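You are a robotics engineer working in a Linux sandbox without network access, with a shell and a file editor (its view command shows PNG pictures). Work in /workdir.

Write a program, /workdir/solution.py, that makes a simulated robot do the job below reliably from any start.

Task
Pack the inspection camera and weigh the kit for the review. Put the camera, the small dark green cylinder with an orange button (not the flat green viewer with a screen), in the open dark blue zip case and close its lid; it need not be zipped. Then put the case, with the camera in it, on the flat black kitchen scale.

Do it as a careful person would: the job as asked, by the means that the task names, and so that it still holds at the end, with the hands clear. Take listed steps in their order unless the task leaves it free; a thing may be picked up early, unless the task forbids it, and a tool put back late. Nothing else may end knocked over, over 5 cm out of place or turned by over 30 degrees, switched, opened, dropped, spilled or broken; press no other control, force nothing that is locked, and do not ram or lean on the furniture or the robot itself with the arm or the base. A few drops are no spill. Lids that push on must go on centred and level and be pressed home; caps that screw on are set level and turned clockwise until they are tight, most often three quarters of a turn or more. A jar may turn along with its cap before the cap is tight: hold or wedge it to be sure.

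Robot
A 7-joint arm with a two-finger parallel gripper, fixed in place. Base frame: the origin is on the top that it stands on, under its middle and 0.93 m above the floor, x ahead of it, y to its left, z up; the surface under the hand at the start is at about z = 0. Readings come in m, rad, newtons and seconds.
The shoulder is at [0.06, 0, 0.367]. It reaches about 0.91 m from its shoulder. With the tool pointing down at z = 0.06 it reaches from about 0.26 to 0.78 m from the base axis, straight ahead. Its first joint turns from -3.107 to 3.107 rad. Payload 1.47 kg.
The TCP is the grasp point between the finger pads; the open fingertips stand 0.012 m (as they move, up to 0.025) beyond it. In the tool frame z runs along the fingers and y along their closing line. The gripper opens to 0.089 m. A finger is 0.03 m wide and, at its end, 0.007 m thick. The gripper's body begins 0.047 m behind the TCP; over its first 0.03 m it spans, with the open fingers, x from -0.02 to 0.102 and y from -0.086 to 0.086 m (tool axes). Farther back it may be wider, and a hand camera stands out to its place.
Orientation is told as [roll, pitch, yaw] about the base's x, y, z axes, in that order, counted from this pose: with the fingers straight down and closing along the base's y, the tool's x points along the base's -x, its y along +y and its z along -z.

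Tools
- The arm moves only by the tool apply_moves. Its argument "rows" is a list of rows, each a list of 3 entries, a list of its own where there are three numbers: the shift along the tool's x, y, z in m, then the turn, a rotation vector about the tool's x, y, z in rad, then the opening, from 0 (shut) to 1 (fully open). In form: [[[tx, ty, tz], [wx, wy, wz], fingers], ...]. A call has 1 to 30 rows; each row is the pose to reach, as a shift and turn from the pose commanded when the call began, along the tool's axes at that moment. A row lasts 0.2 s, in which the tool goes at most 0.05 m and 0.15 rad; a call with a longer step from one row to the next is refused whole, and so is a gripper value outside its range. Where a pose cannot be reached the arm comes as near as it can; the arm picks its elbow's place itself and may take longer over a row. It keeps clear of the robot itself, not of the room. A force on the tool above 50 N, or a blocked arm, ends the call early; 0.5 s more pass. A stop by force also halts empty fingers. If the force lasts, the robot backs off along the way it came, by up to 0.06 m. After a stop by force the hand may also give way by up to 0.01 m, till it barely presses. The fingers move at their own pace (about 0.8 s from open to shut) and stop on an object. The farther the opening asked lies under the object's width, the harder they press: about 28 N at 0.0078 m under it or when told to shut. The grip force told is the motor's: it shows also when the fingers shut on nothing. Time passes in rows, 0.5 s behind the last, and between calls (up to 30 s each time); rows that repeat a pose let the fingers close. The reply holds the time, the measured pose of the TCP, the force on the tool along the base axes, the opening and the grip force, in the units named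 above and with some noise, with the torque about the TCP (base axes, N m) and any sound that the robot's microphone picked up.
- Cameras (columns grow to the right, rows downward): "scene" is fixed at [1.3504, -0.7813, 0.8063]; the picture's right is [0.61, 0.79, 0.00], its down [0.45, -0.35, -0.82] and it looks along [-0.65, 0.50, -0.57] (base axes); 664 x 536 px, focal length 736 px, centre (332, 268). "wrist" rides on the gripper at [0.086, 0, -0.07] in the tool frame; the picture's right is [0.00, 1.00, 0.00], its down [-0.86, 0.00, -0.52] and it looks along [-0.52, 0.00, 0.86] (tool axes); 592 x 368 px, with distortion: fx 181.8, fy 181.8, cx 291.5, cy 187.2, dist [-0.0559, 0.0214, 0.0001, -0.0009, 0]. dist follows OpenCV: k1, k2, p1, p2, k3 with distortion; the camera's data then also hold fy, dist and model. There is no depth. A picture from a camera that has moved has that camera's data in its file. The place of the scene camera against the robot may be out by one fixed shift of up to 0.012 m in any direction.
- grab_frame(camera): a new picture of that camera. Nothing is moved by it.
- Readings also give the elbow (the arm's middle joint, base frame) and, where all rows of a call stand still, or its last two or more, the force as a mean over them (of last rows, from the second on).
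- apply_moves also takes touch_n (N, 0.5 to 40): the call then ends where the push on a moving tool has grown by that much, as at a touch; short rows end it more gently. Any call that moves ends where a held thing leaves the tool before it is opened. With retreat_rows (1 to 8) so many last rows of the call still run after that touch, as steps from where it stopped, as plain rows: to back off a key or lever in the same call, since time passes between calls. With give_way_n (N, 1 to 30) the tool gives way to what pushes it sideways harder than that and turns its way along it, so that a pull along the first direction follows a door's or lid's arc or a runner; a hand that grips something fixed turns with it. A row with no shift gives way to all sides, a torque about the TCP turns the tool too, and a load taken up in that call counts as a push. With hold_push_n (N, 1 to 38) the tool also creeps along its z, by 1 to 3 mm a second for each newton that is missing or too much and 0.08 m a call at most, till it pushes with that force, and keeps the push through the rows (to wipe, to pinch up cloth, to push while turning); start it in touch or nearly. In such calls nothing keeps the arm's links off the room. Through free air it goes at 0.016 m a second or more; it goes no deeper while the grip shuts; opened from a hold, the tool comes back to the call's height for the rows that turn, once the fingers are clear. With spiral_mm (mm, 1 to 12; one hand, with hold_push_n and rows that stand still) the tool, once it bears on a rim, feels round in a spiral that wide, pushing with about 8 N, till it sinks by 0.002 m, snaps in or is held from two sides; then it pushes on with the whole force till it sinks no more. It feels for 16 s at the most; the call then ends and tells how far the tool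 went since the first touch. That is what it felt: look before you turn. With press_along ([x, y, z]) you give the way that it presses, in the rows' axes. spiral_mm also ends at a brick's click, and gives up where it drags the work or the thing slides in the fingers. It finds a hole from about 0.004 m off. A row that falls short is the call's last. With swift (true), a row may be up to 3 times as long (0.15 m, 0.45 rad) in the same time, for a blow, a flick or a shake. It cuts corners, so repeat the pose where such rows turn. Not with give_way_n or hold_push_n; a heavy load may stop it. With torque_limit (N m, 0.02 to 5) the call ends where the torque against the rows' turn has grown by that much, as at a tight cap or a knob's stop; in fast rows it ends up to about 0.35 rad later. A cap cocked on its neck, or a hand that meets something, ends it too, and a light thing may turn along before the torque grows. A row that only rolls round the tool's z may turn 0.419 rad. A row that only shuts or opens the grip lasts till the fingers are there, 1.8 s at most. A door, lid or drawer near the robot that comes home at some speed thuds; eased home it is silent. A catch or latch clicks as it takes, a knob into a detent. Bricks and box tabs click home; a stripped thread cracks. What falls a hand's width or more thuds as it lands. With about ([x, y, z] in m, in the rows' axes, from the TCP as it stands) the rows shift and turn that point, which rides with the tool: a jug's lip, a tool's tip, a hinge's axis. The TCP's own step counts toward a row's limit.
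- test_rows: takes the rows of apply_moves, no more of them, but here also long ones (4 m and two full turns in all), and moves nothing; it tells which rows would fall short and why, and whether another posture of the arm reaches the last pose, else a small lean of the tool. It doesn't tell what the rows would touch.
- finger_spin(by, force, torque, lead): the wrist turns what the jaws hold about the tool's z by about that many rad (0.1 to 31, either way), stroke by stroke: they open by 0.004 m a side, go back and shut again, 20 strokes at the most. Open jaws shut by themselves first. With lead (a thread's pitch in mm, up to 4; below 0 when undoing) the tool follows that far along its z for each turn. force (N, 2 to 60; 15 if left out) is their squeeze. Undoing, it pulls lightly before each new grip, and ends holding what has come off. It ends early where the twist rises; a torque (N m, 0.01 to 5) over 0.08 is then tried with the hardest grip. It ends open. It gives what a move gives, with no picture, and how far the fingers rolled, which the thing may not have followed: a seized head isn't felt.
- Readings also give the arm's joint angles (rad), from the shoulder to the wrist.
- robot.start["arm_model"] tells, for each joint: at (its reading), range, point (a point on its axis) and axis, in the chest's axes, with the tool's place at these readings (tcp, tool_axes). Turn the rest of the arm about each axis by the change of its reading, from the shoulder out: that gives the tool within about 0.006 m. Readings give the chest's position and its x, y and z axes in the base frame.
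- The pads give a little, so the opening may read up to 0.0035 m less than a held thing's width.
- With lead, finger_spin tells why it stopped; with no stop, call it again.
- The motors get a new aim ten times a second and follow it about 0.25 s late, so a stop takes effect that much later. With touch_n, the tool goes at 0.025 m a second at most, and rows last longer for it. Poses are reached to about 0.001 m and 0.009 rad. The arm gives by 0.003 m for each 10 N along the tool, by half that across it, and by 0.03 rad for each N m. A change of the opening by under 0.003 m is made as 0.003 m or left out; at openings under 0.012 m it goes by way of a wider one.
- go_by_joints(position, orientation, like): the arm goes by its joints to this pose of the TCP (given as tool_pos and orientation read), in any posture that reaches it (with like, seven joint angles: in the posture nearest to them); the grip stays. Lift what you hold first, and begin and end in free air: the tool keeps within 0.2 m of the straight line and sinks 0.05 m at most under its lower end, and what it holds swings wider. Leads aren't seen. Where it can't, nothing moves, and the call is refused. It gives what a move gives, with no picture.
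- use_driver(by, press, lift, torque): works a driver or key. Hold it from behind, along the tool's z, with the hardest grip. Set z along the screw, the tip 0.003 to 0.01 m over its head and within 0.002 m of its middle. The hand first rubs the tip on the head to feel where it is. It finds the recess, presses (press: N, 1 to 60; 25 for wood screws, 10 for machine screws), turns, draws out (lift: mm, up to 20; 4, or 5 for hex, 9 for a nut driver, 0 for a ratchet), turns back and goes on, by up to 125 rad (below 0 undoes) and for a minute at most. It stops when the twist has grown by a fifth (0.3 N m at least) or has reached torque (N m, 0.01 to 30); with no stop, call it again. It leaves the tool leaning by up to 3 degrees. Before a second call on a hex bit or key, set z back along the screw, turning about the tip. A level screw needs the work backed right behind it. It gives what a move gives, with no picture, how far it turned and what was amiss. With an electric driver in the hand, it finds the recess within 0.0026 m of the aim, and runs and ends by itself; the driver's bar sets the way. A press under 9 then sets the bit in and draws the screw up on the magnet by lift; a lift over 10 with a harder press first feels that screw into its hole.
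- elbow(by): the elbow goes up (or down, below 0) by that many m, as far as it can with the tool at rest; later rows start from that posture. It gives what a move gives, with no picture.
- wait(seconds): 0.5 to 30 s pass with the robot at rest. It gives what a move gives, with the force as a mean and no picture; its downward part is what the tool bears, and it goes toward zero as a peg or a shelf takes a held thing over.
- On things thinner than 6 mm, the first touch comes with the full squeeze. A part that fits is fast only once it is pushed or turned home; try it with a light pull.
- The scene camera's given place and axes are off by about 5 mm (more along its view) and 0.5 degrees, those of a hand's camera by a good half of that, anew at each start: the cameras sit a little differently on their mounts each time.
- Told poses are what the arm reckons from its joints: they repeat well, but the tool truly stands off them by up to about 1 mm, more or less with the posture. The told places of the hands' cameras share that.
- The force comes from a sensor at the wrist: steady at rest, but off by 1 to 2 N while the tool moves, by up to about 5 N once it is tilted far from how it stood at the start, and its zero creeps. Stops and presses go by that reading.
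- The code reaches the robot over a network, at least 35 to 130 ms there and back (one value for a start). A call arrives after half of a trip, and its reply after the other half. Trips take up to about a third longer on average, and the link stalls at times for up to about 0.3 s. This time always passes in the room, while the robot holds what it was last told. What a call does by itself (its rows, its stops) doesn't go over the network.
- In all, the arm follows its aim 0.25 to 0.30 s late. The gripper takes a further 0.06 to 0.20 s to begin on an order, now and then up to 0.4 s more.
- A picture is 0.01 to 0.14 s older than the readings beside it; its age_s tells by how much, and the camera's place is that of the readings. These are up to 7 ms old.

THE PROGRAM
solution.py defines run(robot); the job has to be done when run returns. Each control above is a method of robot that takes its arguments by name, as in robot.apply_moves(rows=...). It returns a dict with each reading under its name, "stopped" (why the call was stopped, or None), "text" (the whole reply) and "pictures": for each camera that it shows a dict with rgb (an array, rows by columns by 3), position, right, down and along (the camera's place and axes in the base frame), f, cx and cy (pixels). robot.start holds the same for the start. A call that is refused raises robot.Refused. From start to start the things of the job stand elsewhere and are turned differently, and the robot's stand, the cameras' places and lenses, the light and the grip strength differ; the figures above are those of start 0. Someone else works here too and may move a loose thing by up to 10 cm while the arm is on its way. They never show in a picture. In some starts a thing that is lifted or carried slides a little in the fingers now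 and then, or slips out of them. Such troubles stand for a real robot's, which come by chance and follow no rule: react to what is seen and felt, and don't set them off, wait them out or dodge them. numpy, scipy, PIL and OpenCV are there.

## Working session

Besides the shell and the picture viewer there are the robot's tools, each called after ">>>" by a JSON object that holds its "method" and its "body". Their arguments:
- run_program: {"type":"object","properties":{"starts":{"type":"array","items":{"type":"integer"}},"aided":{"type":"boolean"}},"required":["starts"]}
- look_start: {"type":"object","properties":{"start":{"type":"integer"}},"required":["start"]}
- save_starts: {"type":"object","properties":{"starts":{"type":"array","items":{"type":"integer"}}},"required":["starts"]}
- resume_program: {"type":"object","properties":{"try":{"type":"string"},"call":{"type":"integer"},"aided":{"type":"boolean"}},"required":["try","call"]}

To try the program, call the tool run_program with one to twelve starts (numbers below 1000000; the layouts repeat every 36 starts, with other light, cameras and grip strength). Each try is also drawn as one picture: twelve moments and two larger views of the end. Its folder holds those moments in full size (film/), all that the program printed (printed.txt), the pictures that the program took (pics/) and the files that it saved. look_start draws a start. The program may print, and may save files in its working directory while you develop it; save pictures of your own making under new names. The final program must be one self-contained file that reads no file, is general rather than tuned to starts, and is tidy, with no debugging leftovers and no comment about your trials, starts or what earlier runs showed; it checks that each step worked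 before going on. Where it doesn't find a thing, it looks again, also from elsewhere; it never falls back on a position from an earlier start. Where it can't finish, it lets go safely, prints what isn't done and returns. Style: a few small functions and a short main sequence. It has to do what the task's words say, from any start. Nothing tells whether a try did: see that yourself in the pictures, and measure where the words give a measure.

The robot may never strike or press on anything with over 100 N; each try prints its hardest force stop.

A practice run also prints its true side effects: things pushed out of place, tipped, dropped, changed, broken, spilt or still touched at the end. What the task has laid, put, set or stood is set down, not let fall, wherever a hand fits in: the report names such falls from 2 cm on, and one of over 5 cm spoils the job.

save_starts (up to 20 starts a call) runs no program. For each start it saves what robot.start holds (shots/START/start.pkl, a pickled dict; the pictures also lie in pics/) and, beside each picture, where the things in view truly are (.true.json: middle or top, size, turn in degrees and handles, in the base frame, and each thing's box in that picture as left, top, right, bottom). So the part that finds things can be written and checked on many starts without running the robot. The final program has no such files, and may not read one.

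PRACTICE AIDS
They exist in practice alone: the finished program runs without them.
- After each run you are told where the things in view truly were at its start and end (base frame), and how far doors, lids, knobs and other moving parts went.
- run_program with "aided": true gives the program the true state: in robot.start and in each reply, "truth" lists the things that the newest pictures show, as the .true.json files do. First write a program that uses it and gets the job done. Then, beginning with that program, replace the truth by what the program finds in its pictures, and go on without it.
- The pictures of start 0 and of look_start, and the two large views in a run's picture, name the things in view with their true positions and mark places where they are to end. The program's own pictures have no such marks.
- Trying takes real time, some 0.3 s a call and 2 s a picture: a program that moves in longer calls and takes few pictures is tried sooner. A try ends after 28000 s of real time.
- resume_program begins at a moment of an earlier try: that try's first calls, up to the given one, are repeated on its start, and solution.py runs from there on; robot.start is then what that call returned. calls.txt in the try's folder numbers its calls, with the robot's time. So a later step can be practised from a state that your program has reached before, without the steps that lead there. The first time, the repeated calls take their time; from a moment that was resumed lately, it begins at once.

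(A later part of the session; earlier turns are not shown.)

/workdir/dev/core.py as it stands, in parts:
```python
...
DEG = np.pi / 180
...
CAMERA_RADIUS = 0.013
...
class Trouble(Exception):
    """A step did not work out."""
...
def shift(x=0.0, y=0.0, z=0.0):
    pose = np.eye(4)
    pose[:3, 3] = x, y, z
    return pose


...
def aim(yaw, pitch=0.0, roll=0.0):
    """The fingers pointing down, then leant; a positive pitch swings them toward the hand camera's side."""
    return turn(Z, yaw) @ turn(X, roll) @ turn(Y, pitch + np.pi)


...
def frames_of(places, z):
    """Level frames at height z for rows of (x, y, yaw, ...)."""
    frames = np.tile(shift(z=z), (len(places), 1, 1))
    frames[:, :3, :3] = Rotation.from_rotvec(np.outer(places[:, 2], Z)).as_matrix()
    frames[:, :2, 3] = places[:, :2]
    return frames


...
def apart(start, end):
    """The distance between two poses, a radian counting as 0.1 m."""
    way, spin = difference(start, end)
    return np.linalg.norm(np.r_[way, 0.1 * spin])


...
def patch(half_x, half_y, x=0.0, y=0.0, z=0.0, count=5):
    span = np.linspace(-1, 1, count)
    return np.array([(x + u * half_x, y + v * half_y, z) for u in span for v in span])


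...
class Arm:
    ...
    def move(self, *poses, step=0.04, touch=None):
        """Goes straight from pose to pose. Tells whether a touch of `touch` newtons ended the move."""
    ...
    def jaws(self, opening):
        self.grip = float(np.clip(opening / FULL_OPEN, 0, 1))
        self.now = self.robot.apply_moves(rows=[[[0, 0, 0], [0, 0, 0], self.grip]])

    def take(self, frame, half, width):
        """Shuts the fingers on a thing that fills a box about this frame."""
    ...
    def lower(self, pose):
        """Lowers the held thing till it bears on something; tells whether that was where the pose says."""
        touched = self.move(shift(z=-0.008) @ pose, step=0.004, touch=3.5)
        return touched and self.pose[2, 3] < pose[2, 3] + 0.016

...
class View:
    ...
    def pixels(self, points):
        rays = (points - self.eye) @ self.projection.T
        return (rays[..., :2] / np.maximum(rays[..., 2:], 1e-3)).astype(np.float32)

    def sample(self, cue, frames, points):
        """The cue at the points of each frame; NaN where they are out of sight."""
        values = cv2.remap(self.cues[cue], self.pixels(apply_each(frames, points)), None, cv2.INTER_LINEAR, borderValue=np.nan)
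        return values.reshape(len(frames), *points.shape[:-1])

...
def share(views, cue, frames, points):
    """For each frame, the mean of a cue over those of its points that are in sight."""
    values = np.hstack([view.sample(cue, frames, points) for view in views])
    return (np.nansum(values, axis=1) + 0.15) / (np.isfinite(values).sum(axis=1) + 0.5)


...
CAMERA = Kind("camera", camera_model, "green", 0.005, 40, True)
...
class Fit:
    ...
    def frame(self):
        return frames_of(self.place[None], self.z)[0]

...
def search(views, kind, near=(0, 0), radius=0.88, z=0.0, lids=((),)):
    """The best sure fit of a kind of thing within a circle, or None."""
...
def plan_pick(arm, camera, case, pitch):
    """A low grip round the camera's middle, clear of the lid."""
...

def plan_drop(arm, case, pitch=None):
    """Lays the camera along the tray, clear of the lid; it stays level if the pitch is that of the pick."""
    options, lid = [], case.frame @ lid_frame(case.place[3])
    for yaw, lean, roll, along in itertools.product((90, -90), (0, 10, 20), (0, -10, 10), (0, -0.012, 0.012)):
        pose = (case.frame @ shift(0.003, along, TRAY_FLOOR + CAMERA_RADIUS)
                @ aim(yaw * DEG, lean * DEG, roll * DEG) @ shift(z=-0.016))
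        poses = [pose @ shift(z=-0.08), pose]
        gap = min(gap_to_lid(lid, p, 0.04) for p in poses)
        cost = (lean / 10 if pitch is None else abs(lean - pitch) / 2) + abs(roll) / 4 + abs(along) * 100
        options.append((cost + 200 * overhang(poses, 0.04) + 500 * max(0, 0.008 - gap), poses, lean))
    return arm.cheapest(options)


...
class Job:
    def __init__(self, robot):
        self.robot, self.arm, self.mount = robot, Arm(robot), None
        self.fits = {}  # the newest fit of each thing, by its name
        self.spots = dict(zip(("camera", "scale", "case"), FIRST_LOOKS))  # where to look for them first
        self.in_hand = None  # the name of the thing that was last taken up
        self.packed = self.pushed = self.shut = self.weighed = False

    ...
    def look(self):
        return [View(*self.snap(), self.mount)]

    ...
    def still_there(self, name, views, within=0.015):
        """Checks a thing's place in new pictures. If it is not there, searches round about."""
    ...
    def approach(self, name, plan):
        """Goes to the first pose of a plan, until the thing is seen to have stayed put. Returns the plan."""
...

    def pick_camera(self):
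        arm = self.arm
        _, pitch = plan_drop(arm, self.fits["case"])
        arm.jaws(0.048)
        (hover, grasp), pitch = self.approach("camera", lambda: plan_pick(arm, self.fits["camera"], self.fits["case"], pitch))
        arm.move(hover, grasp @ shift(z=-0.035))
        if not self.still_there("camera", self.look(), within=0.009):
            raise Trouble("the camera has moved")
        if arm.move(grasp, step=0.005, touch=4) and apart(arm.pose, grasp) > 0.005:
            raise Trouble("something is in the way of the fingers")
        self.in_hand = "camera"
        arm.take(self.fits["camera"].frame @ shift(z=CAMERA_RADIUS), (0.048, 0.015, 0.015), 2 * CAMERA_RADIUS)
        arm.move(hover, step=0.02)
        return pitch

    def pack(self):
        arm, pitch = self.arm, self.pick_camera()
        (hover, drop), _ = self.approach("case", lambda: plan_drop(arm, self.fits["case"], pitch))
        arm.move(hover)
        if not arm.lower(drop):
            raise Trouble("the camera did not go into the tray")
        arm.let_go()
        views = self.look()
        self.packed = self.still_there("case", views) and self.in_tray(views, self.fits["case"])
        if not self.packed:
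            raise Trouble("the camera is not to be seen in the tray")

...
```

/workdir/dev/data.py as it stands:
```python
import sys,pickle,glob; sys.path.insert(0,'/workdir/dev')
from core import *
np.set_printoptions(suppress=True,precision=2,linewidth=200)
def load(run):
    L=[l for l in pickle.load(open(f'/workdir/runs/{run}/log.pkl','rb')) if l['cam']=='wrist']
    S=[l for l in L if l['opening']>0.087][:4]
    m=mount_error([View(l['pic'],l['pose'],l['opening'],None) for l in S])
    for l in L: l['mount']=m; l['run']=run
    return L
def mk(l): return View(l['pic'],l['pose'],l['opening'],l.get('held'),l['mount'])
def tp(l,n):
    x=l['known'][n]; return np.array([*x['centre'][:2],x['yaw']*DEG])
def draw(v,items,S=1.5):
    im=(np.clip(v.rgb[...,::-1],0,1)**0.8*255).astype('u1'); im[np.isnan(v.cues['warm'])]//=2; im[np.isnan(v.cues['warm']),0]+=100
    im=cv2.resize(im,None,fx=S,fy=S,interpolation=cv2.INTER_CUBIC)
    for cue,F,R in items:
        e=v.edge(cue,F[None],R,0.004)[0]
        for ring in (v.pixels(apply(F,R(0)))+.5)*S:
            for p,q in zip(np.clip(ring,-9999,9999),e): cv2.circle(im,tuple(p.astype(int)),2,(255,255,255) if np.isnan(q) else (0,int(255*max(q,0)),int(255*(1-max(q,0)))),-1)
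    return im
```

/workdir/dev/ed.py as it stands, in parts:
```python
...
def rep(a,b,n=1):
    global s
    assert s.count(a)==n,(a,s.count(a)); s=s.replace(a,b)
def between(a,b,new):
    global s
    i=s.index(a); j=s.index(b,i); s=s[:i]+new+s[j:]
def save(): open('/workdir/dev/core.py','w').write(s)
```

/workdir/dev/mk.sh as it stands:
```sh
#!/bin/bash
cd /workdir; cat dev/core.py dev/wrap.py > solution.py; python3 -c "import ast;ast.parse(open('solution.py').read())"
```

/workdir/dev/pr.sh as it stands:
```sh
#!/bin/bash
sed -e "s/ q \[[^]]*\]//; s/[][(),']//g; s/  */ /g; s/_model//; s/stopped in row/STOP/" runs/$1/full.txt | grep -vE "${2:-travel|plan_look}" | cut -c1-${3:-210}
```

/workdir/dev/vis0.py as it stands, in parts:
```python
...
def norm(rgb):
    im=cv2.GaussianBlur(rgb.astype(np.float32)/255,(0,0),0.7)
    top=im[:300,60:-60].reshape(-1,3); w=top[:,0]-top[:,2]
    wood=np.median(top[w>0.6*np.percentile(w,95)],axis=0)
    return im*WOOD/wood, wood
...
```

View /tmp/a.png

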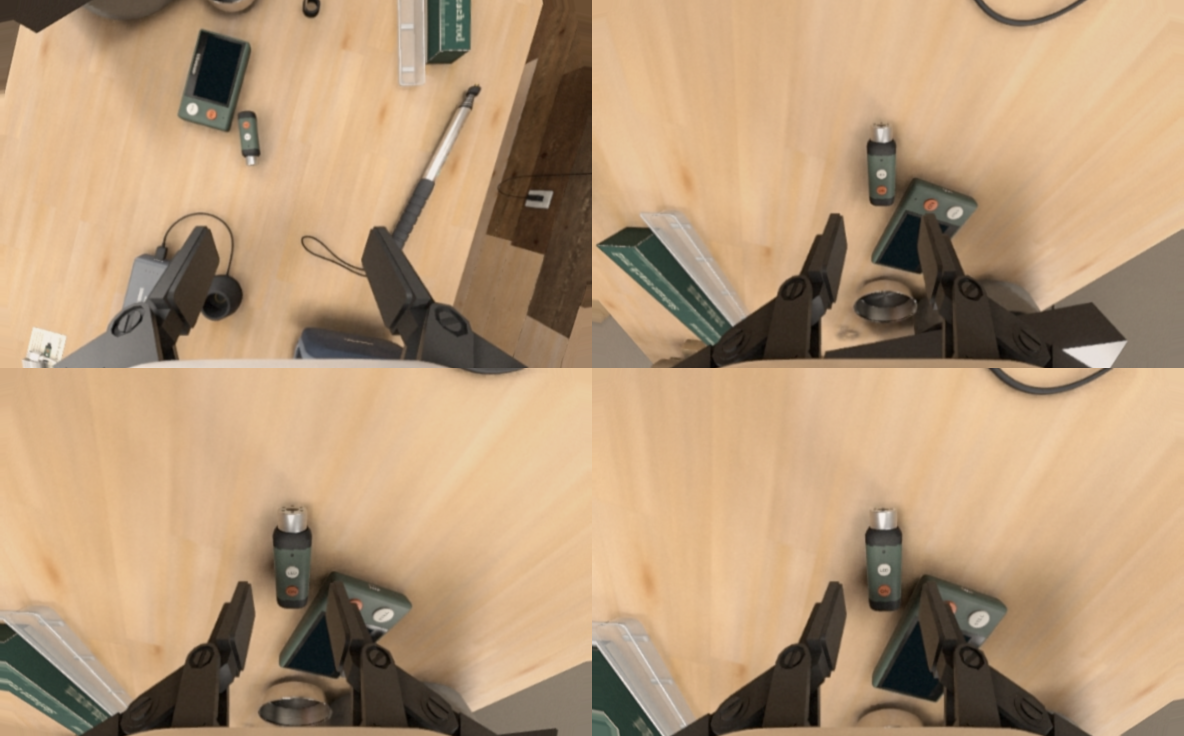

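```bash
cd /workdir/dev; ls ../runs/014_start82; python3 - <<'E'
from data import *
import glob,pickle
for r in sorted(glob.glob('/workdir/runs/0*')):
    try: t=open(r+'/full.txt').read()
    except: continue
    if 'slipped' not in t: continue
    L=pickle.load(open(r+'/log.pkl','rb')); print(r); last=None
    for k,l in enumerate(L):
        T={x['name']:x for x in l['truth'] or []}
        if 'inspection camera' in T:
            c=T['inspection camera']['centre']
            s=(c,[(n[7:12],np.round((np.array(T[n]['centre'])-c)*1000).tolist(),T[n].get('now')) for n in ('camera light button','camera power button') if n in T])
            if s!=last and 'weigh' not in l['tag']: print(' ',k,l['tag'],s)
            last=s
E
```

```text
calls.txt
film
film.png
full.txt
log.pkl
pics
printed.txt
solution.py
/workdir/runs/008_start46
  0 survey/look_at ([0.395, 0.058, 0.013], [('light', [0.0, 0.0, 13.0], -0.0), ('power', [-13.0, 10.0, 13.0], -0.0)])
  1 survey/look_at ([0.395, 0.058, 0.013], [])
  3 survey/look_at ([0.395, 0.058, 0.013], [('light', [0.0, 0.0, 13.0], -0.0), ('power', [-13.0, 10.0, 13.0], -0.0)])
  5 survey/look_at ([0.431, 0.044, 0.013], [('light', [0.0, 0.0, 13.0], -0.0), ('power', [-17.0, 2.0, 13.0], -0.0)])
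  6 survey/look_at ([0.431, 0.044, 0.013], [])
  9 pack/pick_camera/approach/still_there ([0.431, 0.044, 0.013], [('light', [0.0, 0.0, 13.0], -0.0), ('power', [-17.0, 2.0, 13.0], -0.0)])
  10 pack/approach/still_there ([0.694, -0.059, 0.094], [('light', [-1.0, 0.0, 12.0], -0.0), ('power', [10.0, -12.0, 14.0], -0.0)])
  11 pack/still_there ([0.694, -0.061, 0.016], [('light', [0.0, 0.0, 13.0], -0.0), ('power', [11.0, -12.0, 13.0], -0.0)])
  14 check_case/look_at ([0.691, -0.065, 0.016], [])
/workdir/runs/009_start72
  0 survey/look_at ([0.395, 0.058, 0.013], [('light', [0.0, 0.0, 13.0], -0.0), ('power', [-13.0, 10.0, 13.0], -0.0)])
  1 survey/look_at ([0.395, 0.058, 0.013], [])
  3 survey/look_at ([0.395, 0.058, 0.013], [('light', [0.0, 0.0, 13.0], -0.0)])
  4 pack/pick_camera/approach ([0.395, 0.058, 0.013], [('light', [0.0, 0.0, 13.0], -0.0), ('power', [-13.0, 10.0, 13.0], -0.0)])
  5 survey/look_at ([0.439, 0.03, 0.013], [('light', [0.0, 0.0, 13.0], -0.0), ('power', [-10.0, 14.0, 13.0], -0.0)])
  6 survey/look_at ([0.439, 0.03, 0.013], [])
  8 survey/look_at ([0.439, 0.03, 0.013], [('light', [0.0, 0.0, 13.0], -0.0)])
  9 pack/pick_camera/approach ([0.439, 0.03, 0.013], [('light', [0.0, 0.0, 13.0], -0.0), ('power', [-10.0, 14.0, 13.0], -0.0)])
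  10 pack/approach ([0.761, -0.083, 0.094], [('light', [0.0, 0.0, 13.0], -0.0), ('power', [11.0, 13.0, 13.0], -0.0)])
  11 pack ([0.769, -0.074, 0.016], [('light', [0.0, 0.0, 13.0], -0.0), ('power', [11.0, 13.0, 13.0], -0.0)])
  13 check_case/look_at ([0.77, -0.074, 0.016], [])
  17 check_case/look_at ([0.664, -0.424, 0.034], [])
/workdir/runs/014_start82
  0 survey/look_at ([0.395, 0.058, 0.013], [('light', [0.0, 0.0, 13.0], -0.0), ('power', [-13.0, 10.0, 13.0], -0.0)])
  1 survey/look_at ([0.395, 0.058, 0.013], [])
  3 survey/look_at ([0.395, 0.058, 0.013], [('light', [0.0, 0.0, 13.0], -0.0)])
  4 pack/pick_camera/approach ([0.395, 0.058, 0.013], [('light', [0.0, 0.0, 13.0], -0.0), ('power', [-13.0, 10.0, 13.0], -0.0)])
  5 pack/pick_camera ([0.32, 0.116, 0.013], [('light', [0.0, 0.0, 13.0], -0.0), ('power', [-14.0, 11.0, 13.0], -0.0)])
  7 survey/look_at ([0.32, 0.116, 0.013], [])
  10 pack/pick_camera/approach ([0.32, 0.116, 0.013], [('light', [0.0, 0.0, 13.0], -0.0), ('power', [-14.0, 11.0, 13.0], -0.0)])
  12 survey/look_at ([0.502, -0.023, 0.013], [])
  18 pack/approach ([0.694, -0.059, 0.1], [])
  19 pack ([0.692, -0.06, 0.016], [])
  25 check_case/look_at ([0.688, -0.064, 0.016], [])
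/workdir/runs/016_start89
  0 survey/look_at ([0.395, 0.058, 0.013], [('light', [0.0, 0.0, 13.0], -0.0), ('power', [-13.0, 10.0, 13.0], -0.0)])
  1 survey/look_at ([0.395, 0.058, 0.013], [])
  3 survey/look_at ([0.395, 0.058, 0.013], [('light', [0.0, 0.0, 13.0], -0.0), ('power', [-13.0, 10.0, 13.0], -0.0)])
  6 pack/approach ([0.664, -0.113, 0.096], [('light', [0.0, 0.0, 13.0], -0.0), ('power', [14.0, -10.0, 13.0], -0.0)])
  7 survey/look_at ([0.666, -0.113, 0.016], [('light', [0.0, 0.0, 13.0], -0.0), ('power', [13.0, -10.0, 13.0], -0.0)])
  12 check_case/look_at ([0.666, -0.113, 0.016], [])
  22 check_case/look_at ([0.683, -0.349, 0.034], [])
```

```bash
cd /workdir/dev; python3 - <<'E'
from data import *
L=load('014_start82')
ims=[]
for k in (10,16,17,19):
    v=mk(L[k]); im=(np.clip(v.rgb[...,::-1],0,1)**0.8*255).astype('u1')
    c=v.pixels(np.array(L[k]['known']['inspection camera']['centre'])).astype(int)
    ims.append(cv2.resize(im[max(c[1]-70,0):c[1]+70,c[0]-50:c[0]+50],(300,420),interpolation=cv2.INTER_CUBIC))
cv2.imwrite('/tmp/a.png',np.hstack(ims))
E
cat ../runs/014_start82/printed.txt | head -5; grep -n "jaws\|take" ../runs/014_start82/full.txt | cut -c1-200 | head -20; head -c 600 ../runs/014_start82/calls.txt
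```

```text
Trouble: the camera has moved.
Trouble: the thing slipped out of the fingers.
Trouble: the camera is not to be seen in the tray.
Trouble: the shut case or the scale is not to be seen.
CRASH Traceback (most recent call last):
1:0.8 survey/look_at/jaws [0.5172, 0.1327, 0.2544] [ 0. -0.  0.] F [0.2, 0.0, 0.0] open 0.0888 q [-1.   0.6  1.5  2.1 -0.7  1.1 -2.3]  
30:37.4 pack/pick_camera/jaws [0.5947, 0.0721, 0.1905] [0.   0.52 2.62] F [-0.4, 0.0, -0.2] open 0.048 q [ 0.2  0.3 -0.1  2.2 -1.   0.4  1.6]  
44:44.3 recover/back_off/let_go/jaws [0.387, 0.0639, 0.0623] [0.   0.   2.49] F [-0.1, 0.0, 0.1] open 0.0621 q [ 0.2  0.3 -0.   2.7 -0.   0.1  0.9]  
47:48.6 survey/look_at/jaws [0.3868, 0.0645, 0.1328] [-0.    0.01  2.49] F [0.1, 0.1, -0.3] open 0.0888 q [ 0.2 -0.   0.   2.7 -0.   0.4  0.9]  
76:75.8 pack/pick_camera/jaws [0.63, 0.0604, 0.1905] [-0.    0.52  2.1 ] F [-0.1, 0.3, -0.5] open 0.0477 q [ 0.3  0.4 -0.   1.9 -0.7  0.8  1.8]  
89:85.2 pack/pick_camera/take/jaws [0.3107, 0.1229, 0.027] [0.  0.  2.5] F [0.4, 0.1, -0.2] open 0.0261 q [ 0.5  0.4  0.   2.9  0.  -0.1  1.1]  
95:92.8 recover/back_off/let_go/jaws [0.4948, 0.0123, 0.1351] [ 0. -0. -2.] F [0.3, 0.2, -0.1] open 0.0141 q [ 0.2  0.2 -0.2  2.4  0.1  0.5 -1.2]  
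98:96.8 survey/look_at/jaws [0.495, 0.0129, 0.2052] [ 0. -0. -2.] F [0.3, -0.1, -0.1] open 0.0888 q [ 0.2  0.1 -0.2  2.3  0.   0.7 -1.1]  
127:125.3 pack/pick_camera/jaws [0.6308, 0.0598, 0.1903] [0.   0.52 2.09] F [0.0, 0.2, 0.1] open 0.048 q [ 0.3  0.5 -0.   1.9 -0.7  0.8  1.8]  
140:136.2 pack/pick_camera/take/jaws [0.4928, -0.029, 0.0272] [ 0.  -0.  -2.3] F [0.5, -0.5, 0.7] open 0.0267 q [-0.1  0.6  0.   2.3 -0.   0.2 -0.9]  
150:151.1 pack/let_go/jaws [0.7011, -0.067, 0.0319] [ 0.    0.01 -0.83] F [0.5, 0.3, 0.2] open 0.0405 q [-0.2  1.   0.2  1.4 -0.2  0.8 -2.3]  
158:156.4 recover/back_off/let_go/jaws [0.7017, -0.0678, 0.1022] [ 0.    0.01 -0.83] F [0.1, 0.2, 0.2] open 0.0543 q [-0.3  0.9  0.2  1.4 -0.2  0.9 -2.3]  
161:160.0 survey/look_at/jaws [0.7016, -0.0675, 0.1715] [ 0.    0.01 -0.83] F [0.3, 0.3, -0.1] open 0.0885 q [-0.3  0.8  0.2  1.4 -0.2  1.  -2.3]  
194:196.4 _run_code/close_lid/jaws [0.7442, -0.0229, 0.1234] [ 0.   -0.26 -0.84] F [0.4, -0.1, 0.4] open 0.0885 q [-0.   0.9  0.   1.4 -0.3  0.7 -2.1]  
199:210.0 check_case/look_at/jaws [0.6617, -0.0989, 0.1041] [ 0.   -0.26 -0.83] F [0.4, 0.1, 0.1] open 0.0885 q [-0.1  0.7 -0.   1.8 -0.4  0.5 -2.1]  
215:226.6 recover/back_off/let_go/jaws [0.587, -0.313, 0.1903] [-0.    0.53  2.09] F [0.4, 0.3, 0.1] open 0.0885 q [-0.5  0.4 -0.1  2.  -0.8  0.3  1.3]  
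218:230.0 survey/look_at/jaws [0.5698, -0.2828, 0.2506] [-0.    0.53  2.09] F [0.7, 0.1, 0.0] open 0.0885 q [-0.5  0.2  0.   2.1 -0.7  0.4  1.2]  
1 0.8 s apply_moves
2 1.9 s apply_moves
3 8.0 s go_by_joints
4 9.1 s apply_moves
5 9.2 s grab_frame
6 10.2 s apply_moves
7 13.1 s go_by_joints
8 15.1 s apply_moves
9 15.2 s grab_frame
10 16.4 s apply_moves
11 19.8 s go_by_joints
12 20.8 s apply_moves
13 20.9 s grab_frame
14 21.9 s apply_moves
15 25.4 s go_by_joints
16 26.5 s apply_moves
17 26.6 s grab_frame
18 37.4 s apply_moves
19 38.5 s apply_moves
20 40.4 s go_by_joints
21 41.6 s apply_moves
22 41.7 s grab_frame
23 43.0 s apply_moves
24 43.1 s grab_frame
25 44.3 s apply_moves
26 46.1 s apply_moves
27 46.9 s apply_moves
28 48.6 s apply_moves
```

View /tmp/a.png

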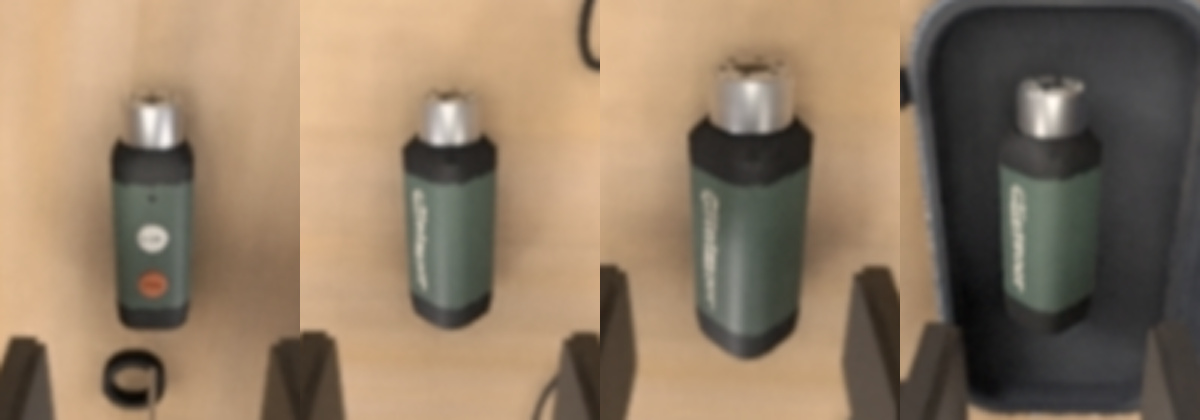

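```bash
cd /workdir/dev; cp core.py core_v3.py; python3 - <<'E'
from ed import *
rep('''def plan_drop(arm, case, pitch=None):
    """Lays the camera along the tray, clear of the lid; it stays level if the pitch is that of the pick."""
''','''def plan_fingers(camera, blocked):
    """How far to shift the grip so that the fingers come down on bare table, and off the buttons if these face sideways."""
    places = np.array(list(itertools.product(np.arange(-3, 4) * 0.01, np.arange(-6, 7) * 0.0015, [0])))
    frames = camera.frame @ frames_of(places, 0)
    tips = np.vstack([patch(0.02, 0.006, y=y, count=12) for y in (-0.029, 0.029)])
    costs = (30 * share(camera.views, "clutter", frames, tips) - 15 * share(camera.views, "wood", frames, tips)
             + (places[:, 0] / 0.03) ** 2 + (places[:, 1] / 0.012) ** 2)
    top = patch(0.013, 0.002, z=2 * CAMERA_RADIUS, count=14)
    if not any(np.any(view.sample("wood", camera.frame[None], top) > 0.8) for view in camera.views):  # no orange
        costs += 3 * (np.abs(places[:, 0]) < 0.025)
    for spot in blocked:
        costs += 3 * (np.linalg.norm(frames[:, :3, 3] - spot, axis=1) < 0.008)
    return frames[np.argmin(costs), :3, 3] - camera.frame[:3, 3]


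def plan_drop(arm, case, pitch=None, aside=(0, 0, 0)):
    """Lays the camera along the tray, clear of the lid; it stays level if the pitch is that of the pick."""
''')
rep('''                @ aim(yaw * DEG, lean * DEG, roll * DEG) @ shift(z=-0.016))
''','''                @ aim(yaw * DEG, lean * DEG, roll * DEG) @ shift(z=-0.016) @ shift(*aside))
''')
between('''    def pick_camera(self):''','''        arm.move(hover)
        if not arm.lower(drop):''','''    def pick_camera(self):
        """Returns the grip's pitch and how far it lies from the camera's middle (tool axes)."""
        arm = self.arm
        _, pitch = plan_drop(arm, self.fits["case"])
        arm.jaws(0.048)
        poses, pitch = self.approach("camera", lambda: plan_pick(arm, self.fits["camera"], self.fits["case"], pitch))
        camera = self.fits["camera"]
        aside = plan_fingers(camera, self.blocked)
        hover, grasp = shift(*aside) @ poses
        arm.move(hover, grasp @ shift(z=-0.035))
        if not self.still_there("camera", self.look(), within=0.009):
            raise Trouble("the camera has moved")
        if arm.move(grasp, step=0.005, touch=4) and apart(arm.pose, grasp) > 0.005:
            self.blocked.append(camera.frame[:3, 3] + aside)
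            raise Trouble("something is in the way of the fingers")
        self.in_hand = "camera"
        arm.take(camera.frame @ shift(z=CAMERA_RADIUS), (0.048, 0.015, 0.015), 2 * CAMERA_RADIUS)
        arm.move(hover, step=0.02)
        return pitch, aside @ grasp[:3, :3] * (1, 0, 1)

    def pack(self):
        arm, grip = self.arm, self.pick_camera()
        (hover, drop), _ = self.approach("case", lambda: plan_drop(arm, self.fits["case"], *grip))
''')
rep('''        self.in_hand = None  # the name''','''        self.blocked = []  # spots where the fingers met something beside the camera
        self.in_hand = None  # the name''')
save()
E
cat ed.py; sed -n '/def pick_camera/,/def close_lid/p' core.py
cat > t15.py <<'E'
from data import *
import glob,os
for r in sorted(glob.glob('/workdir/runs/01[4-9]_*')+glob.glob('/workdir/runs/010_*')):
    L=load(os.path.basename(r)); out=[]
    for k,l in enumerate(L):
        if l['tag'].endswith('pick_camera/approach'):
            v=[mk(l)]; c=np.array(l['known']['inspection camera']['centre'])
            f=search(v,CAMERA,c[:2],0.03)
            if not f: out.append((k,None)); continue
            top = patch(0.013, 0.002, z=2 * CAMERA_RADIUS, count=14)
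            w=v[0].sample("wood", f.frame[None], top)
            a=plan_fingers(f,[])@f.frame[:3,:3]
            out.append((k,int((w>0.8).sum()),np.round(a[:2]*1000,1).tolist()))
    print(os.path.basename(r),out[:7])
E
python3 t15.py
```

```text
s=open('/workdir/dev/core.py').read()
def rep(a,b,n=1):
    global s
    assert s.count(a)==n,(a,s.count(a)); s=s.replace(a,b)
def between(a,b,new):
    global s
    i=s.index(a); j=s.index(b,i); s=s[:i]+new+s[j:]
def save(): open('/workdir/dev/core.py','w').write(s)
    def pick_camera(self):
        """Returns the grip's pitch and how far it lies from the camera's middle (tool axes)."""
        arm = self.arm
        _, pitch = plan_drop(arm, self.fits["case"])
        arm.jaws(0.048)
        poses, pitch = self.approach("camera", lambda: plan_pick(arm, self.fits["camera"], self.fits["case"], pitch))
        camera = self.fits["camera"]
        aside = plan_fingers(camera, self.blocked)
        hover, grasp = shift(*aside) @ poses
        arm.move(hover, grasp @ shift(z=-0.035))
        if not self.still_there("camera", self.look(), within=0.009):
            raise Trouble("the camera has moved")
        if arm.move(grasp, step=0.005, touch=4) and apart(arm.pose, grasp) > 0.005:
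            self.blocked.append(camera.frame[:3, 3] + aside)
            raise Trouble("something is in the way of the fingers")
        self.in_hand = "camera"
        arm.take(camera.frame @ shift(z=CAMERA_RADIUS), (0.048, 0.015, 0.015), 2 * CAMERA_RADIUS)
        arm.move(hover, step=0.02)
        return pitch, aside @ grasp[:3, :3] * (1, 0, 1)

    def pack(self):
        arm, grip = self.arm, self.pick_camera()
        (hover, drop), _ = self.approach("case", lambda: plan_drop(arm, self.fits["case"], *grip))
        arm.move(hover)
        if not arm.lower(drop):
            raise Trouble("the camera did not go into the tray")
        arm.let_go()
        views = self.look()
        self.packed = self.still_there("case", views) and self.in_tray(views, self.fits["case"])
        if not self.packed:
            raise Trouble("the camera is not to be seen in the tray")

    def close_lid(self):
010_start78 [(4, 79, [0.0, 0.0])]
010_start79 [(4, 42, [0.0, 0.0])]
010_start80 [(4, 45, [0.0, 0.0])]
010_start81 [(4, 42, [0.0, 0.0])]
010_start82 [(4, 74, [0.0, 0.0])]
010_start83 [(4, 42, [0.0, 0.0]), (10, 42, [0.0, 0.0])]
010_start84 [(4, 37, [0.0, 0.0])]
010_start85 [(4, 84, [0.0, 0.0])]
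014_start117 [(4, 42, [0.0, 0.0])]
014_start82 [(4, 77, [0.0, 0.0]), (10, 80, [0.0, 0.0]), (16, 0, [-30.0, -0.0])]
014_start86 [(4, 42, [0.0, 0.0])]
014_start88 [(4, 81, [0.0, 0.0])]
014_start89 [(4, 70, [0.0, 0.0])]
015_start82 [(4, 83, [0.0, 0.0])]
016_start117 [(4, 42, [0.0, 0.0])]
016_start86 [(4, 42, [0.0, 0.0])]
016_start87 [(4, 42, [0.0, 0.0])]
016_start88 [(4, 70, [0.0, 0.0])]
016_start89 [(4, 70, [0.0, 0.0])]
017_start90 [(4, 51, [0.0, 0.0])]
017_start91 [(4, 42, [0.0, 0.0]), (10, 80, [10.0, 0.0]), (16, 70, [-10.0, 0.0]), (22, 70, [10.0, 0.0]), (28, 70, [-10.0, -0.0]), (34, 70, [10.0, -0.0]), (40, 70, [10.0, -0.0])]
017_start92 [(4, 42, [0.0, 0.0])]
017_start93 [(4, 80, [0.0, 0.0])]
017_start94 [(4, 53, [0.0, 0.0])]
017_start95 [(4, 42, [0.0, 0.0])]
017_start96 [(4, 42, [0.0, 0.0])]
017_start97 [(4, 46, [0.0, 0.0]), (10, 53, [0.0, 0.0])]
017_start98 [(4, 42, [0.0, 0.0])]
```

```bash
cd /workdir/dev; python3 - <<'E'
from ed import *
rep('''        costs += 3 * (np.abs(places[:, 0]) < 0.025)
''','''        costs += 3 * (np.abs(places[:, 0]) < 0.025) + share(camera.views, "wood", frames, top - (0, 0, CAMERA_RADIUS))
''')
save()
E
python3 t15.py | grep 014_start82; cd ..; bash dev/mk.sh; sed -n 38,50p runs/017_start91/calls.txt;  sed -n 20,36p runs/017_start91/calls.txt; grep -n "" runs/014_start82/calls.txt | sed -n 56,66p
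```

```text
014_start82 [(4, 77, [0.0, 0.0]), (10, 80, [0.0, 0.0]), (16, 0, [-30.0, -0.0])]
38 65.9 s go_by_joints
39 67.0 s apply_moves
40 67.1 s grab_frame
41 68.2 s apply_moves
42 71.7 s go_by_joints
43 72.8 s apply_moves
44 72.8 s grab_frame
45 80.5 s apply_moves
46 81.6 s apply_moves
47 83.5 s go_by_joints
48 84.7 s apply_moves
49 84.8 s grab_frame
50 86.0 s apply_moves
20 41.1 s go_by_joints
21 42.4 s apply_moves
22 42.5 s grab_frame
23 44.5 s apply_moves
24 44.6 s grab_frame
25 46.8 s apply_moves
26 48.4 s apply_moves
27 49.3 s apply_moves
28 50.5 s apply_moves
29 51.9 s apply_moves
30 53.3 s go_by_joints
31 54.4 s apply_moves
32 54.5 s grab_frame
33 55.6 s apply_moves
34 60.4 s go_by_joints
35 61.7 s apply_moves
36 61.8 s grab_frame
56:56 91.8 s apply_moves
57:57 92.8 s apply_moves
58:58 94.2 s apply_moves
59:59 95.0 s apply_moves
60:60 96.8 s apply_moves
61:61 97.9 s apply_moves
62:62 100.6 s go_by_joints
63:63 101.7 s apply_moves
64:64 101.7 s grab_frame
65:65 102.8 s apply_moves
66:66 104.8 s go_by_joints
```

>>> {"method": "resume_program", "body": {"try": "017_start91", "call": 27, "aided": true}}

```text
start 91: the program ran to its end; ended at 207 s after 101 calls; force stops 0; side effects: none; picture: runs/018_start91/film.png
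truly, at the start (base frame, m): inspection camera middle [0.36, 0.093, 0.013], turned -37.0 degrees; zip case middle [0.734, -0.033, 0.01], turned -40.0 degrees; zip case lid middle [0.678, 0.014, 0.052], turned to 115.0 degrees (shut 0.0, open 178.0); kitchen scale middle [0.675, -0.352, 0.009], turned -154.0 degrees; camera power button middle [0.346, 0.104, 0.026], slid to -0.0 (shut 0.0, open 0.002); camera light button middle [0.36, 0.093, 0.026], slid to -0.0 (shut 0.0, open 0.002); stick tip section middle [0.53, 0.251, 0.01], slid to 0.0 (shut 0.0, open 0.218); telescopic stick middle [0.553, 0.216, 0.01], turned 147.0 degrees; hook tip middle [0.226, 0.205, 0.03], turned -76.0 degrees; clear packing tray middle [0.262, 0.351, 0.007], turned -28.0 degrees; viewer power button middle [0.3, -0.006, 0.019], slid to -0.0 (shut 0.0, open 0.002); magnet tip middle [0.184, 0.226, 0.027], turned -72.0 degrees; wrist cord middle [0.59, 0.052, 0.002]; camera viewer middle [0.255, 0.021, 0.009], turned -50.0 degrees; viewer still button middle [0.279, -0.026, 0.019], slid to -0.0 (shut 0.0, open 0.002); mirror tip middle [0.163, 0.269, 0.022], turned -67.0 degrees
truly, at the end (base frame, m): zip case middle [0.675, -0.353, 0.028], turned -49.0 degrees; zip case lid middle [0.675, -0.353, 0.051], turned to -0.0 degrees (shut 0.0, open 178.0); kitchen scale middle [0.675, -0.352, 0.009], turned -154.0 degrees; kitchen scale tare button middle [0.601, -0.312, 0.019], slid to -0.0 (shut 0.0, open 0.002); power bank middle [0.492, -0.237, 0.011], turned 135.0 degrees; white charging lead middle [0.529, -0.416, 0.002]; case zip middle [0.666, -0.426, 0.036], slid to 0.0 (shut 0.104, open 0.0); cradle plug middle [0.438, -0.183, 0.011], turned 135.0 degrees; charging cradle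 middle [0.544, -0.141, 0.014], turned -45.0 degrees; quick start card middle [0.481, -0.438, 0.0], turned -45.0 degrees; small white plug middle [0.481, -0.451, 0.004], turned -119.0 degrees; big white plug middle [0.494, -0.459, 0.004], turned -131.0 degrees; camera box dust flap middle [0.81, -0.304, 0.092], turned to 88.8 degrees (shut 0.0, open 140.0); camera box inner flap middle [0.79, -0.291, 0.047], turned to 93.0 degrees (shut 0.0, open 150.0); cradle lead middle [0.448, -0.11, 0.003]; camera box end flap middle [0.807, -0.329, 0.048], turned to 90.0 degrees (shut 0.0, open 160.0)
truly, parts that move: zip case lid turns from 0 (shut) to 178 (open) degrees: 115 at the start, -0 to 115.1 on the way, -0 at the end; camera power button slides from 0 (shut) to 2 (open) mm: -0 at the start, -0 to -0 on the way, -0 at the end; camera light button slides from 0 (shut) to 2 (open) mm: -0 at the start, -0 to -0 on the way, -0 at the end; stick tip section slides from 0 (shut) to 218 (open) mm: 0 at the start, 0 to 0 on the way, 0 at the end; viewer power button slides from 0 (shut) to 2 (open) mm: -0 at the start, -0 to -0 on the way, -0 at the end; viewer still button slides from 0 (shut) to 2 (open) mm: -0 at the start, -0 to -0 on the way, -0 at the end; kitchen scale tare button slides from 0 (shut) to 2 (open) mm: -0 at the start, -0 to -0 on the way, -0 at the end; camera box dust flap turns from 0 (shut) to 140 (open) degrees: 88.8 at the start, 88.8 to 88.8 on the way, 88.8 at the end
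Trouble: the case is sliding in the fingers.
The camera is in the shut case, and the case is on the scale.
```

>>> {"method": "resume_program", "body": {"try": "014_start82", "call": 59, "aided": true}}

```text
start 82: the program ran to its end; ended at 415 s after 199 calls; force stops 0; side effects: none; picture: runs/019_start82/film.png
truly, at the start (base frame, m): inspection camera middle [0.395, 0.058, 0.013], turned -37.0 degrees; zip case middle [0.705, -0.064, 0.01], turned -137.0 degrees; zip case lid middle [0.758, -0.014, 0.052], turned to 115.5 degrees (shut 0.0, open 178.0); kitchen scale middle [0.662, -0.441, 0.009], turned -134.0 degrees; stick first section middle [0.583, 0.188, 0.01], slid to 0.0 (shut 0.0, open 0.218); telescopic stick middle [0.589, 0.181, 0.01], turned 147.0 degrees; stick tip section middle [0.565, 0.215, 0.01], slid to 0.0 (shut 0.0, open 0.218); camera light button middle [0.395, 0.058, 0.026], slid to -0.0 (shut 0.0, open 0.002); camera power button middle [0.382, 0.068, 0.026], slid to -0.0 (shut 0.0, open 0.002); wrist cord middle [0.625, 0.017, 0.002]; lid pocket cord middle [0.724, 0.017, 0.054]; lid pocket cord middle [0.733, 0.007, 0.054]; case zip middle [0.632, -0.057, 0.018], slid to 0.0 (shut 0.104, open 0.0); lid pocket cord middle [0.742, -0.002, 0.054]; lid pocket cord middle [0.753, -0.014, 0.054]; viewer power button middle [0.335, -0.041, 0.019], slid to -0.0 (shut 0.0, open 0.002)
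truly, at the end (base frame, m): zip case middle [0.665, -0.457, 0.028], turned -180.0 degrees; zip case lid middle [0.665, -0.457, 0.051], turned to 0.0 degrees (shut 0.0, open 178.0); kitchen scale middle [0.662, -0.441, 0.009], turned -134.0 degrees; case zip middle [0.616, -0.402, 0.036], slid to 0.0 (shut 0.104, open 0.0); kitchen scale tare button middle [0.579, -0.428, 0.019], slid to -0.0 (shut 0.0, open 0.002); power bank middle [0.527, -0.272, 0.011], turned 135.0 degrees; white charging lead middle [0.565, -0.461, 0.019]; quick start card middle [0.516, -0.474, 0.0], turned -45.0 degrees; cradle plug middle [0.474, -0.219, 0.011], turned 135.0 degrees; small white plug middle [0.517, -0.486, 0.004], turned -54.0 degrees; big white plug middle [0.53, -0.495, 0.004], turned -44.0 degrees; charging cradle middle [0.58, -0.177, 0.014], turned -45.0 degrees; cradle lead middle [0.483, -0.146, 0.003]; camera box dust flap middle [0.845, -0.34, 0.092], turned to 88.8 degrees (shut 0.0, open 140.0); camera box inner flap middle [0.826, -0.327, 0.047], turned to 93.0 degrees (shut 0.0, open 150.0); camera box end flap middle [0.843, -0.365, 0.048], turned to 90.0 degrees (shut 0.0, open 160.0)
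truly, parts that move: zip case lid turns from 0 (shut) to 178 (open) degrees: 115.5 at the start, -0 to 115.8 on the way, 0 at the end; stick first section slides from 0 (shut) to 218 (open) mm: 0 at the start, 0 to 0 on the way, 0 at the end; stick tip section slides from 0 (shut) to 218 (open) mm: 0 at the start, 0 to 0 on the way, 0 at the end; camera light button slides from 0 (shut) to 2 (open) mm: -0 at the start, -0 to -0 on the way, -0 at the end; camera power button slides from 0 (shut) to 2 (open) mm: -0 at the start, -0 to -0 on the way, -0 at the end; case zip slides from 104 (shut) to 0 (open) mm: 0 at the start, 0 to 0 on the way, 0 at the end; viewer power button slides from 0 (shut) to 2 (open) mm: -0 at the start, -0 to -0 on the way, -0 at the end; viewer still button slides from 0 (shut) to 2 (open) mm: -0 at the start, -0 to -0 on the way, -0 at the end
Trouble: the camera has moved.
Trouble: the camera has moved.
Trouble: the camera has moved.
Trouble: the camera is not to be seen in the tray.
The camera is in the shut case, and the case is on the scale.
```

```bash
cd /workdir; bash dev/pr.sh 019_start82 "travel|plan_look|jaws|let_go|open_case|scale scale|NOTE|survey/look|SEARCH sleeve None . next 0|PLAN" 230 | sed -e 's/p case.*//' | head -46 | cut -c1-170; echo;  bash dev/pr.sh 018_start91 "travel|plan_look|jaws|let_go|open_case|scale scale|NOTE|survey/look|PLAN" 230 | sed -e 's/camera 0.7.*p case//' | grep -B12 -A8 Trouble | cut -c1-150
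```

```text
 SEARCH camera camera 0.495 -0.0284 228.2 z0.0 c=0.92 col=1.00 seen=2.00 | next camera 0.3395 -0.0262 151.2 z0.0 c=0.53 col=1.00 seen=1.20 0.7s
 PIC 4 pack/pick_camera/approach camera 0.502 -0.023 0.013 139.0 
 FIT camera 0.494 -0.0299 229.3 z0.0 c=0.90 col=1.00 seen=1.00
135.1 pack/pick_camera/move 0.5137 -0.0068 0.063 0. 0. -2.28 F 0.0 -0.1 -0.2 open 0.048 
 PIC 5 pack/pick_camera camera 0.502 -0.023 0.013 139.0 
 FIT camera 0.488 -0.0369 231.6 z0.0 c=0.77 col=1.00 seen=1.00
 SEARCH camera camera 0.4881 -0.037 51.6 z0.0 c=0.77 col=1.00 seen=1.00 | next camera 0.5159 -0.0212 165.1 z0.0 c=0.51 col=0.69 seen=0.77 0.1s
Trouble: the camera has moved.
 SEARCH camera camera 0.4961 -0.0286 47.1 z0.0 c=0.94 col=1.00 seen=2.86 | next camera 0.345 -0.0272 141.1 z0.0 c=0.64 col=1.00 seen=2.93 1.2s
 PIC 10 pack/pick_camera/approach camera 0.502 -0.023 0.013 139.0 
 FIT camera 0.4941 -0.0301 228.3 z0.0 c=0.90 col=1.00 seen=1.00
179.2 pack/pick_camera/move 0.5146 -0.0085 0.0623 0. 0. -2.31 F 0.1 0.1 0.5 open 0.0483 
 PIC 11 pack/pick_camera camera 0.502 -0.023 0.013 139.0 
 FIT camera 0.4878 -0.0371 232.3 z0.0 c=0.77 col=1.00 seen=1.00
 SEARCH camera camera 0.4877 -0.0373 52.3 z0.0 c=0.77 col=1.00 seen=1.00 | next camera 0.515 -0.0217 165.9 z0.0 c=0.52 col=0.58 seen=0.77 0.1s
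Trouble: the camera has moved.
 SEARCH camera camera 0.4963 -0.0283 46.9 z0.0 c=0.94 col=1.00 seen=2.82 | next camera 0.3445 -0.0262 140.1 z0.0 c=0.65 col=0.97 seen=2.88 1.0s
 PIC 16 pack/pick_camera/approach camera 0.502 -0.023 0.013 139.0 
 FIT camera 0.4935 -0.0303 230.4 z0.0 c=0.89 col=1.00 seen=1.00
223.6 pack/pick_camera/move 0.5123 -0.0069 0.0621 0. -0. -2.26 F 0.8 0.5 0.3 open 0.0483 
 PIC 17 pack/pick_camera camera 0.502 -0.023 0.013 139.0 
 FIT camera 0.4873 -0.0378 232.1 z0.0 c=0.77 col=1.00 seen=1.00
 SEARCH camera camera 0.4873 -0.0379 52.5 z0.0 c=0.77 col=1.00 seen=1.00 | next camera 0.5079 -0.0148 44.6 z0.0 c=0.74 col=0.21 seen=1.00 0.1s
Trouble: the camera has moved.
 SEARCH camera camera 0.4958 -0.0286 46.7 z0.0 c=0.94 col=1.00 seen=2.84 | next camera 0.3436 -0.0266 136.5 z0.0 c=0.64 col=0.84 seen=2.88 1.1s
 PIC 22 pack/pick_camera/approach camera 0.502 -0.023 0.013 139.0 
 FIT camera 0.494 -0.0303 230.2 z0.0 c=0.90 col=1.00 seen=1.00
266.1 pack/pick_camera/move 0.5138 -0.0069 0.063 0. -0. -2.26 F 0.4 0.4 0.3 open 0.0483 
 PIC 23 pack/pick_camera camera 0.502 -0.023 0.013 139.0 
 FIT camera 0.4885 -0.0363 231.3 z0.0 c=0.78 col=1.00 seen=1.00
268.5 pack/pick_camera/move 0.513 -0.0073 0.0268 0. -0. -2.26 F 0.4 -0.3 -0.3 open 0.0483 
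271.9 pack/pick_camera/move 0.513 -0.0081 0.1075 -0. -0. -2.26 F 0.4 -0.3 -0.5 open 0.0267 
 PIC 24 pack/approach camera 0.691 -0.061 0.098 -141.0 
278.6 _run_code/pack/move 0.6798 -0.047 0.1135 -0. -0. -0.82 F 0.5 -0.3 -0.7 open 0.0267 
283.6 pack/lower/move 0.6795 -0.0467 0.0349 0. 0. -0.82 F 0.5 -0.1 -0.2 open 0.0267 STOP 22: TOUCH; the commanded pose now lies on the rows lin 
 PIC 25 pack camera 0.688 -0.063 0.016 -136.0 
 SEARCH sleeve None | next sleeve 0.6994 -0.0683 130.6 z0.005 c=0.57 col=0.86 seen=1.00 0.1s
Trouble: the camera is not to be seen in the tray.
 SEARCH sleeve sleeve 0.6931 -0.0644 132.5 z0.005 c=0.78 col=1.00 seen=3.00 | next 0.2s
 PIC 30 close_lid/approach camera 0.688 -0.063 0.016 -136.0 
336.8 _run_code/close_lid/move 0.6747 -0.0868 0.0821 0. -0.27 -0.8 F 0.6 -0.3 -0.2 open 0.0885 
338.4 _run_code/close_lid/move 0.6643 -0.097 0.0645 0. -0.26 -0.8 F 0.6 -0.2 0.1 open 0.0885 
341.6 _run_code/close_lid/move 0.6618 -0.1006 0.0544 0.01 -0.26 -0.79 F 0.2 -1.1 1.3 open 0.0885 STOP 13: TOUCH; the commanded pose now lies on the rows lin heard: thud
342.6 _run_code/close_lid/move 0.6604 -0.0998 0.1036 -0. -0.26 -0.8 F 0.4 -0.3 0.0 open 0.0885 
 PIC 31 check_case/look_at camera 0.683 -0.066 0.016 -136.0 
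 PIC 32 check_case/look_at camera 0.683 -0.066 0.016 -136.0 

165.9 _run_code/weigh/move 0.6495 -0.1789 0.0585 0. 0.18 -2.34 F 0.0 0.0 -1.1 open 0.0828 
 PIC 16 weigh camera 0.657 -0.18 0.057 129.0 p case 0.65 -0.179 0.05 -44.0 se lid 0.65 -0.179 0.074 -0.0 scale 0.675 -0.352 0.009 -154.0
 SAG 0
167.5 _run_code/weigh/move 0.6457 -0.2318 0.0581 0. 0.17 -2.37 F 0.0 -0.2 -1.1 open 0.0828 
 PIC 17 weigh camera 0.653 -0.233 0.056 113.0 p case 0.646 -0.231 0.05 -46.0 se lid 0.646 -0.231 0.073 -0.0 scale 0.675 -0.352 0.009 -154.0
 SAG 0
168.6 _run_code/weigh/move 0.657 -0.2877 0.0592 -0. 0.18 -2.39 F 0.1 0.0 -0.9 open 0.0828 
 PIC 18 weigh camera 0.664 -0.29 0.056 -131.0 p case 0.657 -0.288 0.05 -47.0 se lid 0.657 -0.288 0.074 -0.0 scale 0.675 -0.352 0.009 -154.0
 SAG 0
170.0 _run_code/weigh/move 0.6734 -0.3544 0.0575 0. 0.18 -2.43 F -0.1 -0.2 -0.9 open 0.0828 
 PIC 19 weigh camera 0.681 -0.356 0.049 -179.0 p case 0.674 -0.354 0.043 -49.0 se lid 0.674 -0.354 0.066 0.0 scale 0.675 -0.352 0.009 -154.0
 SAG 7
Trouble: the case is sliding in the fingers.
171.0 _run_code/recover/back_off/move 0.6743 -0.3537 0.0589 0. 0.17 -2.42 F -0.1 -0.4 -1.2 open 0.0828 
172.7 recover/back_off/lower/move 0.6744 -0.3537 0.0484 0. 0.17 -2.42 F 0.3 0.2 0.5 open 0.0828 STOP 5: TOUCH; the commanded pose now lies on the rows
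 SEARCH shut_case None | next shut_case 0.6884 -0.3481 132.6 z0.0 c=0.56 col=0.93 seen=3.00 0.6s
 SEARCH shut_case shut_case 0.6733 -0.3533 130.1 z0.018 c=0.88 col=0.96 seen=3.00 | next shut_case 0.6424 -0.3597 27.4 z0.018 c=0.54 col=0.55 seen=3.0
203.8 press_lid/lower/move 0.6667 -0.3534 0.0845 0. 0.26 -2.96 F 0.2 -0.2 0.7 open 0.0 STOP 8: TOUCH; the commanded pose now lies on the rows line 
206.5 _run_code/press_lid/move 0.5485 -0.2913 0.2203 0. 0.26 -2.97 F 0.0 -0.4 -0.2 open 0.0 
The camera is in the shut case and the case is on the scale.
mount -1.8 1.1 5.4
```

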